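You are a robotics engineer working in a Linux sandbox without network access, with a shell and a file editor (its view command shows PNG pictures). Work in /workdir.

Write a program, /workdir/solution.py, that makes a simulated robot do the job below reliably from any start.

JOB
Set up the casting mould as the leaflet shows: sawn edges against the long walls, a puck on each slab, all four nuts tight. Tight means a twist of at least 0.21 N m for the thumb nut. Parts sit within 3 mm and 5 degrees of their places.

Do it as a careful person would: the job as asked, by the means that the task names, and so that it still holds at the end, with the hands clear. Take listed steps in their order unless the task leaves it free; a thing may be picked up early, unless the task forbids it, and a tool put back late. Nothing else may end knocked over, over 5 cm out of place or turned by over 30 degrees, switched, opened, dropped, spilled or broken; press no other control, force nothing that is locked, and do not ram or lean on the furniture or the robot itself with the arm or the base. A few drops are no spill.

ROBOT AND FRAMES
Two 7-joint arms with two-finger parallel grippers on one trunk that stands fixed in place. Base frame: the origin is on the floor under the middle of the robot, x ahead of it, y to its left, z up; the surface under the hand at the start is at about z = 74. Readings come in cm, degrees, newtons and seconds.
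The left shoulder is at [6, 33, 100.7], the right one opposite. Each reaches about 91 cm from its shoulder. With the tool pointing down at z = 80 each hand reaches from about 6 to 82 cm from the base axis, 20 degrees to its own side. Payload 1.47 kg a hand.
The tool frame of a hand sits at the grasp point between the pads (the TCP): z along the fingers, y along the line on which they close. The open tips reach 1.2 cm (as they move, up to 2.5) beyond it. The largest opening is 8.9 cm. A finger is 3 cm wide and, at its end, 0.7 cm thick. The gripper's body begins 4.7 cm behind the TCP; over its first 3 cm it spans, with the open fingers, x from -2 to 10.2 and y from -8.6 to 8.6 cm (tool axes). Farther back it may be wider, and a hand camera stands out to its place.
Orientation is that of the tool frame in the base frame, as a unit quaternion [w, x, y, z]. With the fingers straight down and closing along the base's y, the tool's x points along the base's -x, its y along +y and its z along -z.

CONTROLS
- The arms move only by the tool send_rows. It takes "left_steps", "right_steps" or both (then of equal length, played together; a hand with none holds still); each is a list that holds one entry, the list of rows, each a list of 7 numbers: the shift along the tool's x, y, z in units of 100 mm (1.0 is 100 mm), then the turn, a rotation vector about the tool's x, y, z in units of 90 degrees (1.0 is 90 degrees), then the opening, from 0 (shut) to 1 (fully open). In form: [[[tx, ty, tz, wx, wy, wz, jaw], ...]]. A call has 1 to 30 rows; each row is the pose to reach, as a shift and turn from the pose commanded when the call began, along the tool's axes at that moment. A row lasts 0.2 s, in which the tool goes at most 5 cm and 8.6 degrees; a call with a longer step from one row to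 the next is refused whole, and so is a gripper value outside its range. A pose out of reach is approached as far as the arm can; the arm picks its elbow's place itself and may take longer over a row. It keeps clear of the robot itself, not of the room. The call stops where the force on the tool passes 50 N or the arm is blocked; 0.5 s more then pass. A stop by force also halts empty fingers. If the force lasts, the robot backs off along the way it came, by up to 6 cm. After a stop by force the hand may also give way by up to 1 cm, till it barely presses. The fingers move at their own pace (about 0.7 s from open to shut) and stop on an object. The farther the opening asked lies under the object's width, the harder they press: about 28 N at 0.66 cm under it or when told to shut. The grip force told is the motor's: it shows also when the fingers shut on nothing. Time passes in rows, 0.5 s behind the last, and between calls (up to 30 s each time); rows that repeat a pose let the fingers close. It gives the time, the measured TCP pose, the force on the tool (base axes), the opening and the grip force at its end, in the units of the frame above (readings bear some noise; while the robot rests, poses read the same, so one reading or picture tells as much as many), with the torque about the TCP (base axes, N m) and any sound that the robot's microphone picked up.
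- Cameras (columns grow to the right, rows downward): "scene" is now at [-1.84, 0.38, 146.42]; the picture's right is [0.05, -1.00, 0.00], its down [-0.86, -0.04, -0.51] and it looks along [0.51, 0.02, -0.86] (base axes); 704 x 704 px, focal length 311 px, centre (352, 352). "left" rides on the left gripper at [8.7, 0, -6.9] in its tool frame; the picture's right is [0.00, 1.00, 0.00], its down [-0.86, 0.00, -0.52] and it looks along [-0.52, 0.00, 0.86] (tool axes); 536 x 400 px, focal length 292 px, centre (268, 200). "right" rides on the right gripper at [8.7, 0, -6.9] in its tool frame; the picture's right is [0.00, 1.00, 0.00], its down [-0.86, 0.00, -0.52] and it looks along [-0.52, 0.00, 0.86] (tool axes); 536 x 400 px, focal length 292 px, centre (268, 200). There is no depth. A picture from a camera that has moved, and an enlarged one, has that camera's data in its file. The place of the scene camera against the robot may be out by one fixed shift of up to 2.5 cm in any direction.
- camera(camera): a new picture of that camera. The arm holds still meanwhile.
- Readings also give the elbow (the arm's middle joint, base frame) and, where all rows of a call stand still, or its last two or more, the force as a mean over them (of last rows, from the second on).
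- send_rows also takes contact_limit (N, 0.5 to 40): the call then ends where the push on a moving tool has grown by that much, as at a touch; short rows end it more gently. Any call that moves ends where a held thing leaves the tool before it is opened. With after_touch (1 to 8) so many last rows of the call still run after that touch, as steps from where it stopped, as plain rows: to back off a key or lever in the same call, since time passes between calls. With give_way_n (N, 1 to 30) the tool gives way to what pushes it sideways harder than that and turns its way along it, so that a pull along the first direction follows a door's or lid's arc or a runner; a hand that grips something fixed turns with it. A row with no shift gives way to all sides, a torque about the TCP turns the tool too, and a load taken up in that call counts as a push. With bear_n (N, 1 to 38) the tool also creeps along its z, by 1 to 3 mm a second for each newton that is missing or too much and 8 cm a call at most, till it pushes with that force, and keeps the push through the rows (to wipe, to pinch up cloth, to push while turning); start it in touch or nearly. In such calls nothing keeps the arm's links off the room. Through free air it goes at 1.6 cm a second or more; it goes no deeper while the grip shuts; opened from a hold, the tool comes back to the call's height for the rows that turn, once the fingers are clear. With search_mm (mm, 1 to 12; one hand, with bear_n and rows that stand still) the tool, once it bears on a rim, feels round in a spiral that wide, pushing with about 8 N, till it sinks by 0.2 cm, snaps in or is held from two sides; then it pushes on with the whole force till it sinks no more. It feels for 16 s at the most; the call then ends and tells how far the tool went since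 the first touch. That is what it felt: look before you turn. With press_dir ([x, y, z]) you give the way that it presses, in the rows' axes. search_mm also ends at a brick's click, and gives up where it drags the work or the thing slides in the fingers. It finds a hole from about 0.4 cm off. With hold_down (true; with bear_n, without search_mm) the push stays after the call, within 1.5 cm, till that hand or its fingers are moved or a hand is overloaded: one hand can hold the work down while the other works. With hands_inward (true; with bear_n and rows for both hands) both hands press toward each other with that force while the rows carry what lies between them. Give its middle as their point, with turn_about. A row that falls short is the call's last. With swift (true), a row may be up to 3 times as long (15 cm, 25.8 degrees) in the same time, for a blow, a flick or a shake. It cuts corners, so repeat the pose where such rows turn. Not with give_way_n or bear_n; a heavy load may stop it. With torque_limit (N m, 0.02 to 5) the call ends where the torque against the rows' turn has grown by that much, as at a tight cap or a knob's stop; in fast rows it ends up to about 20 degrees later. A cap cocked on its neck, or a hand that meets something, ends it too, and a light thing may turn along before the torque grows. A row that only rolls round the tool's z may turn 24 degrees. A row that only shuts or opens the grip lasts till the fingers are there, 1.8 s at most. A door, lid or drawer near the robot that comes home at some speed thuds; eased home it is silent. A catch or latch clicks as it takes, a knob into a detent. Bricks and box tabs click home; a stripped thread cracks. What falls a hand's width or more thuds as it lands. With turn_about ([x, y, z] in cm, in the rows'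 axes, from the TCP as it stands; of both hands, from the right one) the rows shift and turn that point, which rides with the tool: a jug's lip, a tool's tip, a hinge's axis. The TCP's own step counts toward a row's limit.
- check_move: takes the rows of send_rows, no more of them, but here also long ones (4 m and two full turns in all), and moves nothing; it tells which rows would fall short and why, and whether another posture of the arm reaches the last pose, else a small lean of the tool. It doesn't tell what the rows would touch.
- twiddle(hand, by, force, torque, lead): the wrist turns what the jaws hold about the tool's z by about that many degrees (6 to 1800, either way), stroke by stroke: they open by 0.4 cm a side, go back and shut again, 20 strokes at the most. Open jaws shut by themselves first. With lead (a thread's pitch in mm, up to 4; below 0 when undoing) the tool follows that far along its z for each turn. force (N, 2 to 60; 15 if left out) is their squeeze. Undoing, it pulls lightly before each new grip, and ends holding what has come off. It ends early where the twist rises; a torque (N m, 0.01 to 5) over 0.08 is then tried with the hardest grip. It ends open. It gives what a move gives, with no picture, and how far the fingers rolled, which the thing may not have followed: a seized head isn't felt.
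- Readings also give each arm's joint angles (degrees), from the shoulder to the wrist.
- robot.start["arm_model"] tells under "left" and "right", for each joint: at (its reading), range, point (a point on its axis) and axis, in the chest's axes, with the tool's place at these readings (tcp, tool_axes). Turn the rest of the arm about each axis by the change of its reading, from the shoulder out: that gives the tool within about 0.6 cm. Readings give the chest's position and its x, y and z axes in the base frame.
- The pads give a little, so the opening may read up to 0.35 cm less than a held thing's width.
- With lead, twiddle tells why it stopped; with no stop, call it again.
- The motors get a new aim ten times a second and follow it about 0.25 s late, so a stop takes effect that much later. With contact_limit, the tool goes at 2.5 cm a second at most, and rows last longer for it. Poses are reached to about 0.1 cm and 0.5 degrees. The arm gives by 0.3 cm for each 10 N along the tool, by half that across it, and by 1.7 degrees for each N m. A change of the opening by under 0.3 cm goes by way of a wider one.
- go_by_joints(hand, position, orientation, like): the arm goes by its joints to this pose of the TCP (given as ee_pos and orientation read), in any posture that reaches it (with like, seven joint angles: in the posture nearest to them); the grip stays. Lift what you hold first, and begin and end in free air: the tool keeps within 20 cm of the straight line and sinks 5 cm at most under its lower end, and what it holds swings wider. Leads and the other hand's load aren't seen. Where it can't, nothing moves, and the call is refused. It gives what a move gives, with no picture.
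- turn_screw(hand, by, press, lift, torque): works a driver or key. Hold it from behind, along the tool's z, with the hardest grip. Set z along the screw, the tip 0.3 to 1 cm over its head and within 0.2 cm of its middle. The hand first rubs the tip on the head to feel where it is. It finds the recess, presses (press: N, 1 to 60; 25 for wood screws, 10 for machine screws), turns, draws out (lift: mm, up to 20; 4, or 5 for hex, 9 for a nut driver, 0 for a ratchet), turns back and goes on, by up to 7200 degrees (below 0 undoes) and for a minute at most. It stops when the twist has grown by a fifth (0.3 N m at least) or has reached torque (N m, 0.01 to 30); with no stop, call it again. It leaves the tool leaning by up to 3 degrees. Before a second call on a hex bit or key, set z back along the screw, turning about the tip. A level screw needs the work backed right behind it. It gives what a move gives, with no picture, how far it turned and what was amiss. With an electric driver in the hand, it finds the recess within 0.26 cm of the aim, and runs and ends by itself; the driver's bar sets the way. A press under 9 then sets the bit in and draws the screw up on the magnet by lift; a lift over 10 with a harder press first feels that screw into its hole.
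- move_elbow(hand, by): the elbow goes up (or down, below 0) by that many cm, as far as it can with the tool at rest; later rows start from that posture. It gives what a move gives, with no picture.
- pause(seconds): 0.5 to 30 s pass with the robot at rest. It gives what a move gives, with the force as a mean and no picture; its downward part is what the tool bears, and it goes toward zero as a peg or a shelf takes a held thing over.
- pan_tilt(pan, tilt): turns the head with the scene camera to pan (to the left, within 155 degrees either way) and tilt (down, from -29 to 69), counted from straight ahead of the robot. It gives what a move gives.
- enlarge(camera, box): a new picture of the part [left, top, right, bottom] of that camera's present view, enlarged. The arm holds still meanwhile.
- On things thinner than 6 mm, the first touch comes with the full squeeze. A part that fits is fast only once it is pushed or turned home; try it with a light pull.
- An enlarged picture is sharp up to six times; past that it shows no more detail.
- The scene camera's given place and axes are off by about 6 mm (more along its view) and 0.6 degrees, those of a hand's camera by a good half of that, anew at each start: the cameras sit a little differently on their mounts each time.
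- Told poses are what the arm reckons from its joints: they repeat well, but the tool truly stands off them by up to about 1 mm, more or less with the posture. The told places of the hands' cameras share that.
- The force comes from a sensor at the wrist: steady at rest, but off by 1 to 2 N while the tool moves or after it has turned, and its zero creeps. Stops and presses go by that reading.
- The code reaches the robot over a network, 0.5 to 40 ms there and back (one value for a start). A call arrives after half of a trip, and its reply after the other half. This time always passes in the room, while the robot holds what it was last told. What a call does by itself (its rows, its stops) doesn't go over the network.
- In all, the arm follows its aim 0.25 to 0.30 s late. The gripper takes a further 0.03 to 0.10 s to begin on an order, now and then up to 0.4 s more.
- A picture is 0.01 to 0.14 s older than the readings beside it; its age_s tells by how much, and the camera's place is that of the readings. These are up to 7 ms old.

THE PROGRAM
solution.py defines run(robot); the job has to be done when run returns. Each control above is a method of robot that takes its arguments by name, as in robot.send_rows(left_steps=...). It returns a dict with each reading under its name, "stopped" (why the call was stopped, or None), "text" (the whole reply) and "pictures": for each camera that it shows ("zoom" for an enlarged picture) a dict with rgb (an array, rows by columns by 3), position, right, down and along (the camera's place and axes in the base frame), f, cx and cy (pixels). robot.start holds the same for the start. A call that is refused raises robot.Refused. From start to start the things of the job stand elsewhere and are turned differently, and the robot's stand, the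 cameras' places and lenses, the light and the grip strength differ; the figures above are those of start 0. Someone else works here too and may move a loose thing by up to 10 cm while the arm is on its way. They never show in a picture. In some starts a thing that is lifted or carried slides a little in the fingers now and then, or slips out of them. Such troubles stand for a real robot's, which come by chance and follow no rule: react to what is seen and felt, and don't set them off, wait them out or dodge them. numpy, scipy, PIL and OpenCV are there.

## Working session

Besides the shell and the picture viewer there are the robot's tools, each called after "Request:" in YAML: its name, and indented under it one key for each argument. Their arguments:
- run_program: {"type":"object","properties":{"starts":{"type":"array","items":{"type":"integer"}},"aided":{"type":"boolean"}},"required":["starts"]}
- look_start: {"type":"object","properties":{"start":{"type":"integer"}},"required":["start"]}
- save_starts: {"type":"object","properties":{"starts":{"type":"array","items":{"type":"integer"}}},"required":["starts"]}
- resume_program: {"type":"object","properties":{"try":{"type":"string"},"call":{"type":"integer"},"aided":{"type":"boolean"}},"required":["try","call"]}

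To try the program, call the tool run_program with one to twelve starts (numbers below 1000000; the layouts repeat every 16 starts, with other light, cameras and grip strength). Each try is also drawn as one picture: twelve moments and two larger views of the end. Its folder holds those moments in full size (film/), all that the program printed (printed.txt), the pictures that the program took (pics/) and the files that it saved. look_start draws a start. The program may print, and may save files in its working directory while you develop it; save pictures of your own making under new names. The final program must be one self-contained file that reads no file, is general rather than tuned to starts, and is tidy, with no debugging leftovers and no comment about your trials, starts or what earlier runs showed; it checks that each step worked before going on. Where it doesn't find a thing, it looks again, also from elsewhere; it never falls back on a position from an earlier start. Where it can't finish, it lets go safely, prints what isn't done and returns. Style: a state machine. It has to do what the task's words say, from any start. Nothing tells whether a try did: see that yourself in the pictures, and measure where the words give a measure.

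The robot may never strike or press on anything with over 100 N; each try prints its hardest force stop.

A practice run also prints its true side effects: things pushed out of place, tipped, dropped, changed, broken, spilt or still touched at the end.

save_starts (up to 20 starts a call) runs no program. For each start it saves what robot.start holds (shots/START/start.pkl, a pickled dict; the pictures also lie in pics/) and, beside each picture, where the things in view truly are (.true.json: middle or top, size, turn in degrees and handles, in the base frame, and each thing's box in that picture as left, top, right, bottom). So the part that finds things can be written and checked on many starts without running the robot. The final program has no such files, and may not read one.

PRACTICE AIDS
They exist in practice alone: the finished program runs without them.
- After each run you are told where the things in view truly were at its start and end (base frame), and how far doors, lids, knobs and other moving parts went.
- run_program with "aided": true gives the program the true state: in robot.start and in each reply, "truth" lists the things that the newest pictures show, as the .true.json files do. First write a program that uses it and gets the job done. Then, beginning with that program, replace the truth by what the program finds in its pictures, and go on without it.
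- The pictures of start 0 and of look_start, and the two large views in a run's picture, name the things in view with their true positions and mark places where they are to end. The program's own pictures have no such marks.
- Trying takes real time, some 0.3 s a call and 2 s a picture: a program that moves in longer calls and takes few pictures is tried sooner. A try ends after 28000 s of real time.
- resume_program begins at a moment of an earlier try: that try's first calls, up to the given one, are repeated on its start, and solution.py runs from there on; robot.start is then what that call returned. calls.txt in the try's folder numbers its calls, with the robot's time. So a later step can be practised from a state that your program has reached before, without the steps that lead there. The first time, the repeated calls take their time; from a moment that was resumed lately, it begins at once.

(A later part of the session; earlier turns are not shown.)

Request:
resume_program:
  try: "010_start0"
  call: 100

```text
start 0: the program ran to its end; ended at 374 s after 41 calls; force stops 0; side effects: none; picture: runs/012_start0/film.png
truly, at the start (base frame, cm): long mould wall middle [41.1, 44.8, 76.7], turned 142.0 degrees; long mould wall middle [45.5, 31.8, 77.1], turned -180.0 degrees; short mould wall middle [53.5, -38.8, 77.1], turned -90.0 degrees; short mould wall middle [58.9, -49.7, 76.6], turned 159.0 degrees; short mould wall middle [41.9, -49.3, 74.5], turned 99.0 degrees; red live-edge slab middle [38.0, -24.2, 76.3], turned 0.0 degrees; hold-down puck middle [29.1, -1.9, 76.2], turned -152.0 degrees; yellow live-edge slab middle [36.9, -34.3, 76.3], turned 6.0 degrees; hold-down puck middle [27.1, -6.6, 74.8], turned 43.0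 degrees; yellow live-edge slab middle [53.0, -24.2, 76.3], turned 0.0 degrees; hold-down puck middle [27.7, -12.9, 74.8], turned -134.0 degrees; red live-edge slab middle [50.6, -32.7, 76.3], turned 12.0 degrees; hold-down puck middle [33.4, -14.6, 76.2], turned 94.0 degrees; clamp bar middle [42.9, 14.9, 76.0], turned -89.0 degrees; clamp bar middle [46.6, 20.0, 77.0], turned 92.0 degrees; thumb nut middle [39.3, 24.9, 76.5], turned 174.0 degrees
truly, at the end (base frame, cm): long mould wall middle [43.6, -3.0, 78.8], turned -90.0 degrees; long mould wall middle [58.3, -3.0, 78.8], turned 90.0 degrees; short mould wall middle [53.5, -38.8, 77.1], turned -90.0 degrees; short mould wall middle [58.9, -49.7, 76.6], turned 159.0 degrees; short mould wall middle [41.9, -49.3, 74.5], turned 99.0 degrees; red live-edge slab middle [38.0, -24.2, 76.3], turned 0.0 degrees; hold-down puck middle [29.1, -1.9, 76.2], turned -152.0 degrees; yellow live-edge slab middle [36.9, -34.3, 76.3], turned 6.0 degrees; hold-down puck middle [27.1, -6.6, 74.8], turned 43.0 degrees; yellow live-edge slab middle [53.0, -24.2, 76.3], turned 0.0 degrees; hold-down puck middle [27.7, -12.9, 74.8], turned -134.0 degrees; red live-edge slab middle [50.6, -32.7, 76.3], turned 12.0 degrees; hold-down puck middle [33.4, -14.6, 76.2], turned 94.0 degrees; clamp bar middle [42.9, 14.9, 76.0], turned -89.0 degrees; clamp bar middle [46.6, 20.0, 77.0], turned 92.0 degrees; thumb nut middle [39.3, 24.9, 76.5], turned 174.0 degrees
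```

```bash
cd /workdir; W=230 dev/tr 012_start0 104 150 | grep -v "> view"; grep -v "^#" runs/012_start0/trace.txt | grep -v "^left_\|^right_\|^head\|^chest" | cut -c1-400; grep "> r" runs/010_start1/trace.txt | awk '{print}' | sed -E 's/.*(f \[[^]]*\]).*/\1/' | tr '\n' ' '
```

```text
#104 194s > l 4r p [26.78 3.82 83.81] f [0.1 0.6 0.4] t [-0.07 0.01 -0.02] gap 8.88 0.1
#105 194s track thumb nut 1 v [1] 0.88 d [0.12 -0.04 0 0 0.01 0 ]
#106 194s track base plate 3 v [2] 0.95 d [-0.09 -0.05 0 0 0 -0.14]
#107 195s > l 5r p [26.85 3.8 80.26] f [0. 0.4 0.4] t [-0.03 0.02 -0.01] gap 5.21 0.1
#108 198s > l 12r L4.0 p [26.93 3.76 76.78] f [-0.1 0 0.1] t [-0.01 -0.02 0 ] gap 5.21 0.1
#109 200s > l 2r p [26.93 3.77 76.77] f [-0.1 0 0.3] t [0. -0.01 -0.01] gap 3.04 27.8
#110 201s > l 3r L15 p [26.91 3.79 78.26] f [0. 0.2 -0.5] t [-0.03 0 0. ] gap 3.04 28.0
#111 205s > l 20r p [41.3 2.57 86.87] f [-0.2 -0.6 -0.7] t [0.08 -0.04 0.01] gap 3.04 27.8
#113 206s track base plate 3 v [3] 0.96 d [0.07 0.05 0 0. 0 -0.04]
#113 206s track thumb nut 1 v [3] 0.86 d [-0.12 -0.01 0.05 0.06 -1.54 0 ]
#114 208s > l 6r p [43.76 3.28 85.87] f [0. -0.6 -0.9] t [0.07 -0.02 0.01] gap 3.04 27.7
#115 211s > l 18r L3 p [43.63 3.32 85.22] f [-0.8 2.3 0.1] t [-0.05 0.01 0.01] gap 3.04 27.7 stopped in row 11 (left hand): the force on the tool changed by as much as was asked; the commanded pose now lies on the row's line, as f
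#115 211s H [-0.07 0.06 1.87]
#116 214s > l 12r {'torque_limit': 0.3} p [43.74 3.23 85.17] f [0.4 0.3 -3.2] t [-0.1 0.03 -0.01] gap 3.04 27.9
#116 214s H [0.06 -0.06 1.82] turned 96.21495608836383
#117 215s > l 2r p [43.78 3.29 85.22] f [0.1 0.6 0.3] t [-0.07 0.03 -0.02] gap 4.24 0.0
#118 215s track thumb nut 1 v [4] 0.89 d [0 0 0.01 0.13 -0.94 0 ]
#118 215s SEEN [0.06 -0.06 1.82]
#119 216s > l 4r {'swift': True} p [43.72 3.34 85.26] f [0. -0.1 0 ] t [0.01 0 0. ] gap 4.24 0.0
#120 218s > l 2r p [43.62 3.33 85.23] f [-2.5 -0.3 0.5] t [0. 0.05 -0.02] gap 3.17 27.6
#121 221s > l 12r {'torque_limit': 0.3} p [43.77 3.24 85.18] f [-2.6 -1.3 1.2] t [-0.1 0 0.02] gap 3.17 28.0
#121 221s H [0.09 -0.05 1.83] turned 95.98479935727295
#122 222s > l 2r p [43.81 3.4 85.19] f [-0.2 0.7 0.3] t [-0.09 -0.01 -0.01] gap 4.24 0.0
#123 222s track thumb nut 1 v [5] 0.86 d [-0.01 0.01 -0.04 0.03 -0.19 0 ]
#123 222s SEEN [0.08 -0.04 1.79]
#124 223s > l 4r {'swift': True} p [43.6 3.38 85.17] f [0. -0.3 0.3] t [0.04 0.01 0.01] gap 4.24 0.1
#125 225s > l 2r p [43.6 3.36 85.18] f [-0.2 -0.1 0.3] t [0.01 -0.02 0 ] gap 3.17 27.6
#126 228s > l 12r {'torque_limit': 0.3} p [43.8 3.26 85.15] f [1. -1.4 0.3] t [-0.09 0.03 0.02] gap 3.17 27.3
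#126 228s H [0.13 -0.03 1.8 ] turned 96.4202561598908
#127 229s > l 2r p [43.8 3.36 85.14] f [0. 0.8 0.5] t [-0.11 0.02 -0.01] gap 4.24 0.0
#128 229s track thumb nut 1 v [6] 0.86 d [-0.01 0 -0.07 0.72 -0.71 0 ]
#128 229s SEEN [0.11 -0.04 1.73]
#129 231s > l 4r {'swift': True} p [43.62 3.4 85.17] f [0.1 0.2 -0.2] t [-0.01 0.02 -0.01] gap 4.24 0.2
#130 232s > l 2r p [43.6 3.39 85.17] f [-0.6 -0.1 -0.2] t [0.01 0.05 0 ] gap 3.04 27.7
#131 235s > l 12r {'torque_limit': 0.3} p [43.81 3.23 85.14] f [1.1 -1.5 0.3] t [-0.09 0.02 0.03] gap 3.04 27.6
#131 235s H [0.13 -0.06 1.79] turned 96.37315262619569
#132 236s > l 2r p [43.77 3.38 85.19] f [-0.3 0.7 0.2] t [-0.09 -0.02 0 ] gap 4.24 0.0
#133 236s track thumb nut 1 v [7] 0.87 d [-0.02 0.02 -0.11 0.03 -1.05 0 ]
#133 236s SEEN [0.12 -0.04 1.67]
#134 237s > l 4r {'swift': True} p [43.73 3.34 85.19] f [0.3 0.1 0.1] t [-0.02 0.03 -0.01] gap 4.24 0.1
#135 238s > l 2r p [43.62 3.31 85.16] f [-1.9 -0.4 0.3] t [-0.02 -0.01 0.02] gap 3.17 27.7
#136 300s > l twiddle {'hand': 'left', 'by': 1800, 'lead': 1.25, 'torque': 0.3} p [43.64 3.2 84.75] f [0. 1. 0.5] t [-0.14 0.03 -0.01] gap 4.75 0.0 fingers rolled: 1010.0 strokes: 7
#136 300s _joint angles: [18.3, 11.9, 20.4, 124.4, -5.1, 44.3, -143.2]
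#137 300s track thumb nut 1 v [8] 0.84 d [0. 0.05 0.05 -0.39 0.63 0 ]
#137 300s SEEN [0.01 -0.07 1.45]
#138 361s > l twiddle {'hand': 'left', 'by': 1800, 'lead': 1.25, 'torque': 0.3} p [43.66 3.33 84.44] f [0.2 0.9 0.3] t [-0.13 0.03 0 ] gap 4.56 0.0 fingers rolled: 680.0 strokes: 6 stopped: the twist at the wrist rose to the torqu
#138 361s left_elbow: [16.1, 28.2, 128.28]
#139 361s track thumb nut 1 v [9] 0.89 d [0 0 0 -0.12 0.25 0 ]
#139 361s SEEN [0.01 0.08 1.09]
#140 374s > l twiddle {'hand': 'left', 'by': 1800, 'lead': 1.25, 'torque': 0.3} p [43.7 3.33 84.46] f [0.3 0.9 0.4] t [-0.13 0.05 -0.01] gap 4.75 0.0 fingers rolled: 1.0 strokes: 2 stopped: the twist at the wrist rose to the torqu
#140 374s 2]
#141 374s track thumb nut 1 v [10] 0.87 d [-0.02 0.01 -0.04 0.1 -0.97 0 ]
#141 374s SEEN [0.03 0.07 1.06]
fingers rolled: 1010.0
strokes: 7
fingers rolled: 680.0
strokes: 6
stopped: the twist at the wrist rose to the torque asked for
fingers rolled: 1.0
strokes: 2
stopped: the twist at the wrist rose to the torque asked for
f [-0.2 -0.7 -6.9] f [-0.2 -0.6 -7. ] f [-0.1 -1.2 -5.9] f [-0.1 -1.3 -6. ] f [-0.6 -1.5 -4.7] f [-0.6 -1.4 -4.8] f [-0.3 -0.8 -6.7] f [-0.1 -1.  -6.2] f [-0.1 -1.1 -5.9] f [-0.8 -1.7 -3.8] f [-1.  -1.4 -4. ] f [-0.9 -1.8 -3.8] f [-0.4 -1.6 -5.3] f [-0.1 -1.6 -5.4] f [-0.3 -1.7 -5.4] f [-0.5 -0.7 -6.9] f [-0.5 -0.6 -7.1] 
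```

```bash
cd /workdir && ls && wc -l src/* dev/*.py && cat src/10_math.py src/20_kin.py
```

```text
all.png
dev
m.png
m2.png
pics
runs
shots
solution.py
src
start0
    91 src/10_math.py
   127 src/20_kin.py
   375 src/30_shapes.py
   295 src/40_vision.py
   216 src/45_find.py
   248 src/50_rig.py
   143 src/55_bench.py
   222 src/60_plan.py
    96 src/62_choose.py
   138 src/65_eyes.py
   141 src/70_hands.py
   118 src/80_job.py
    14 dev/build.py
     9 dev/col.py
    39 dev/common.py
    32 dev/e1.py
    30 dev/e2.py
    48 dev/env.py
    27 dev/fits.py
     9 dev/mont.py
    10 dev/plan.py
    34 dev/shapefit.py
    14 dev/t1.py
    26 dev/t10.py
    25 dev/t10b.py
    28 dev/t11.py
    27 dev/t12.py
     8 dev/t13.py
    15 dev/t14.py
    12 dev/t15.py
    14 dev/t16.py
     6 dev/t17.py
     9 dev/t18.py
    27 dev/t19.py
    23 dev/t2.py
    10 dev/t20.py
    15 dev/t3.py
    13 dev/t4.py
     9 dev/t5.py
    11 dev/t6.py
     3 dev/t7.py
    17 dev/t8.py
    14 dev/t9.py
    26 dev/x_collect.py
    40 dev/x_job.py
     5 dev/x_stop.py
    28 dev/x_trace.py
    30 dev/xarm.py
    34 dev/xlib.py
  2951 total
import copy
import dataclasses
import functools
import itertools

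import cv2
import numpy as np
from scipy import ndimage
from scipy.optimize import least_squares
from scipy.spatial.transform import Rotation

cv2.setNumThreads(1)

# ---------------------------------------------------------------------------
# Poses: 4 x 4 matrices, lengths in cm, angles in degrees
# ---------------------------------------------------------------------------

X, Y, Z = np.eye(3)


def unit(v):
    return v / (np.linalg.norm(v, axis=-1, keepdims=True) + 1e-12)


def pose(R=None, p=(0, 0, 0)):
    T = np.eye(4)
    T[:3, 3] = p
    if R is not None:
        T[:3, :3] = R
    return T


def shift(*p):
    return pose(p=p[0] if len(p) == 1 else p)


def turn(axis, degrees):
    return pose(cv2.Rodrigues(np.radians(degrees) * np.asarray(axis, float))[0])


def inv(T):
    return pose(T[:3, :3].T, -T[:3, :3].T @ T[:3, 3])


def apply(T, points):
    return np.asarray(points, float) @ T[:3, :3].T + T[:3, 3]


def rotvec(T):
    return np.degrees(Rotation.from_matrix(T[:3, :3]).as_rotvec())


def to_vector(T):
    """Shift and rotation vector of a pose, as six numbers."""
    return np.r_[T[:3, 3], rotvec(T)]


def from_vector(v):
    return pose(cv2.Rodrigues(np.radians(np.asarray(v[3:], float)))[0], v[:3])


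def apart(A, B):
    """Distance and angle between two poses."""
    cosine = (np.sum(A[:3, :3] * B[:3, :3]) - 1) / 2
    return np.linalg.norm(A[:3, 3] - B[:3, 3]), np.degrees(np.arccos(np.clip(cosine, -1, 1)))


def between(A, B, share):
    return A @ from_vector(share * to_vector(inv(A) @ B))


def angle(a, b):
    return np.degrees(np.arccos(np.clip(np.sum(unit(a) * unit(b), axis=-1), -1, 1)))


def turned_about(T, point, axis, degrees):
    return shift(point) @ turn(axis, degrees) @ shift(-np.asarray(point)) @ T


def raised(T, height):
    return shift(0, 0, height) @ T


def heading(v):
    return np.degrees(np.arctan2(v[1], v[0]))


def tool_pose(p, facing, lean=0.0):
    """Fingers down, camera on the side `facing`; a lean raises the camera and draws the wrist back."""
    return shift(np.asarray(p, float)) @ turn(Z, facing) @ turn(X, 180) @ turn(Y, lean)


# ---------------------------------------------------------------------------
# Arm kinematics
# ---------------------------------------------------------------------------

UPPER_ARM = np.array([5.25, 0.0, 29.3])
FOREARM = np.array([-7.75, 0.0, 34.25])
WRIST_TO_TCP = np.array([-7.6, 0.0, 24.68])
LINK_BEFORE = np.array([0 * X, 0 * X, 0 * X, UPPER_ARM, FOREARM, 0 * X, WRIST_TO_TCP])
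HALF_TURN = np.diag([-1.0, -1.0, 1.0])
STRAIGHT_ELBOW = 22.9


def about(axis, radians):
    """Stack of rotation matrices about the coordinate axis with that index."""
    i, j = (axis + 1) % 3, (axis + 2) % 3
    R = np.zeros(np.shape(radians) + (3, 3))
    R[..., axis, axis] = 1
    R[..., i, i] = R[..., j, j] = np.cos(radians)
    R[..., j, i] = np.sin(radians)
    R[..., i, j] = -R[..., j, i]
    return R


class Kinematics:
    SWIVELS = np.radians([-25, -10, 5, 20, 35, 50, 65, 80])

    def __init__(self, model, chest):
        self.shoulder = np.array(chest) + model["point"][0]
        self.side = np.sign(self.shoulder[1])
        self.sense = np.sign(model["axis"][0][2])
        self.low, self.high = np.array(model["range"]).T

    def forward(self, joints):
        """A point on each joint's axis, these axes, and the tool's pose."""
        q = np.radians(joints)
        rolls, bends = about(2, self.sense * q), about(1, q)
        R, p, points, axes = np.eye(3), self.shoulder, np.zeros((7, 3)), np.zeros((7, 3))
        for k in range(7):
            p = p + R @ LINK_BEFORE[k]
            points[k], axes[k] = p, R[:, 1] if k % 2 else self.sense * R[:, 2]
            R = R @ (bends[k] if k % 2 else rolls[k])
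        return points, axes, pose(R @ HALF_TURN, p)

    def follow(self, joints, path):
        """The joint angles with which the arm takes the poses one by one, as far as it gets."""
        q, passed = np.array(joints, float), []
        for goal in path:
            before = q
            for _ in range(6):
                points, axes, T = self.forward(q)
                miss = np.r_[(goal[:3, 3] - T[:3, 3]) / 50, cv2.Rodrigues(goal[:3, :3] @ T[:3, :3].T)[0][:, 0]]
                if np.abs(miss).max() < 1e-3:
                    break
                J = np.c_[np.cross(axes, T[:3, 3] - points) / 50, axes]
                q = q + np.degrees(J @ np.linalg.solve(J.T @ J + 1e-4 * np.eye(6), miss))
            worse = self.room(q) < min(4, self.room(before)) or q[3] < min(STRAIGHT_ELBOW + 14, before[3])
            if worse or np.abs(miss).max() > 2e-3 or np.abs(q - before).max() > 40:
                break
            passed.append(q)
        return np.array(passed).reshape(-1, 7)

    def room(self, joints):
        """Degrees left to the nearest joint limit."""
        return np.minimum(joints - self.low, self.high - joints).min(-1)

    def links(self, joints):
        """Both ends and the radius of each link down to the gripper."""
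        points, _, T = self.forward(joints)
        elbow, wrist, top, flange = *points[3:5], *apply(T, [[0, 0, -25], [0, 0, -15]])
        return [(self.shoulder, elbow, 7.0), (elbow, wrist, 7.0), (wrist, top, 5.5), (top, flange, 4.5)]

    def balls(self, joints):
        """Middles and radii of balls that cover the links."""
        return np.vstack([np.c_[np.linspace(a, b, 7), np.full(7, r)] for a, b, r in self.links(joints)])

    def postures(self, tools):
        """Joint angles (poses x swivels x 7) that reach the poses, and their strain (inf: no way)."""
        tools = np.asarray(tools).reshape(-1, 1, 4, 4)
        z = tools[..., :3, 2]
        top = tools[..., :3, 3] - WRIST_TO_TCP[2] * z - self.shoulder
        a, b = np.linalg.norm(UPPER_ARM), np.linalg.norm(FOREARM)
        bend_a, bend_b = np.arcsin(UPPER_ARM[0] / a), -np.arcsin(FOREARM[0] / b)
        swivel = self.SWIVELS[None, :, None]
        fore = unit(top) + 0 * swivel
        for _ in range(9):
            offset = unit(fore - z * np.sum(fore * z, -1, keepdims=True))
            wrist = top + WRIST_TO_TCP[0] * offset
            span = np.linalg.norm(wrist, axis=-1, keepdims=True)
            line = wrist / span
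            left = unit(np.cross(Z, line))
            out = np.cos(swivel) * np.cross(line, left) + np.sin(swivel) * self.side * left
            at_wrist = np.arccos(np.clip((b * b + span ** 2 - a * a) / (2 * b * span), -1, 1)) + bend_b
            fore = np.cos(at_wrist) * line - np.sin(at_wrist) * out
        settled = np.sum(offset * unit(fore - z * np.sum(fore * z, -1, keepdims=True)), -1) > 0.9995
        at_shoulder = np.arccos(np.clip((a * a + span ** 2 - b * b) / (2 * a * span), -1, 1)) + bend_a
        upper = np.cos(at_shoulder) * line + np.sin(at_shoulder) * out
        hinge = np.cross(out, line)
        R3 = np.stack([np.cross(hinge, upper), hinge, upper], -1)
        R4 = np.stack([np.cross(hinge, fore), hinge, fore], -1)
        q1, q2, q3 = self.euler(R3)
        q5, q6, q7 = self.euler(np.swapaxes(R4, -1, -2) @ tools[..., :3, :3] @ HALF_TURN)
        behind = np.abs(q1) + np.abs(q3) > 200
        q1, q3 = (np.where(behind, q - 180 * np.sign(q), q) for q in (q1, q3))
        q = np.stack([q1, np.where(behind, -q2, q2), q3, np.degrees(at_shoulder + at_wrist)[..., 0], q5, q6, q7], -1)
        room = np.minimum(q - self.low, self.high - q).min(-1)
        slack = a + b - span[..., 0]
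        strain = (0.6 * (self.SWIVELS - 0.4) ** 2 + np.clip(1 - room / 35, 0, 1) ** 2 * 3
                  + np.clip(1 - slack / 5, 0, 1) ** 2 * 4 + np.clip(1 - q6 / 40, 0, 1) ** 2 * 4
                  + (q5 / 120) ** 4)
        return q, np.where(settled & (room > 6) & (slack > 0.6) & (q6 > 12) & (span[..., 0] > 20), strain, np.inf)

    def euler(self, R):
        return (self.sense * np.degrees(np.arctan2(R[..., 1, 2], R[..., 0, 2])),
                np.degrees(np.arccos(np.clip(R[..., 2, 2], -1, 1))),
                self.sense * np.degrees(np.arctan2(R[..., 2, 1], -R[..., 2, 0])))

    def strain(self, tools):
        return self.postures(tools)[1].min(-1)

    def joints(self, tool):
        q, strain = self.postures(tool)
        return q[0, strain[0].argmin()]


def gap_between_balls(a, b):
    return (np.linalg.norm(a[:, None, :3] - b[None, :, :3], axis=2) - a[:, None, 3] - b[None, :, 3]).min()
```

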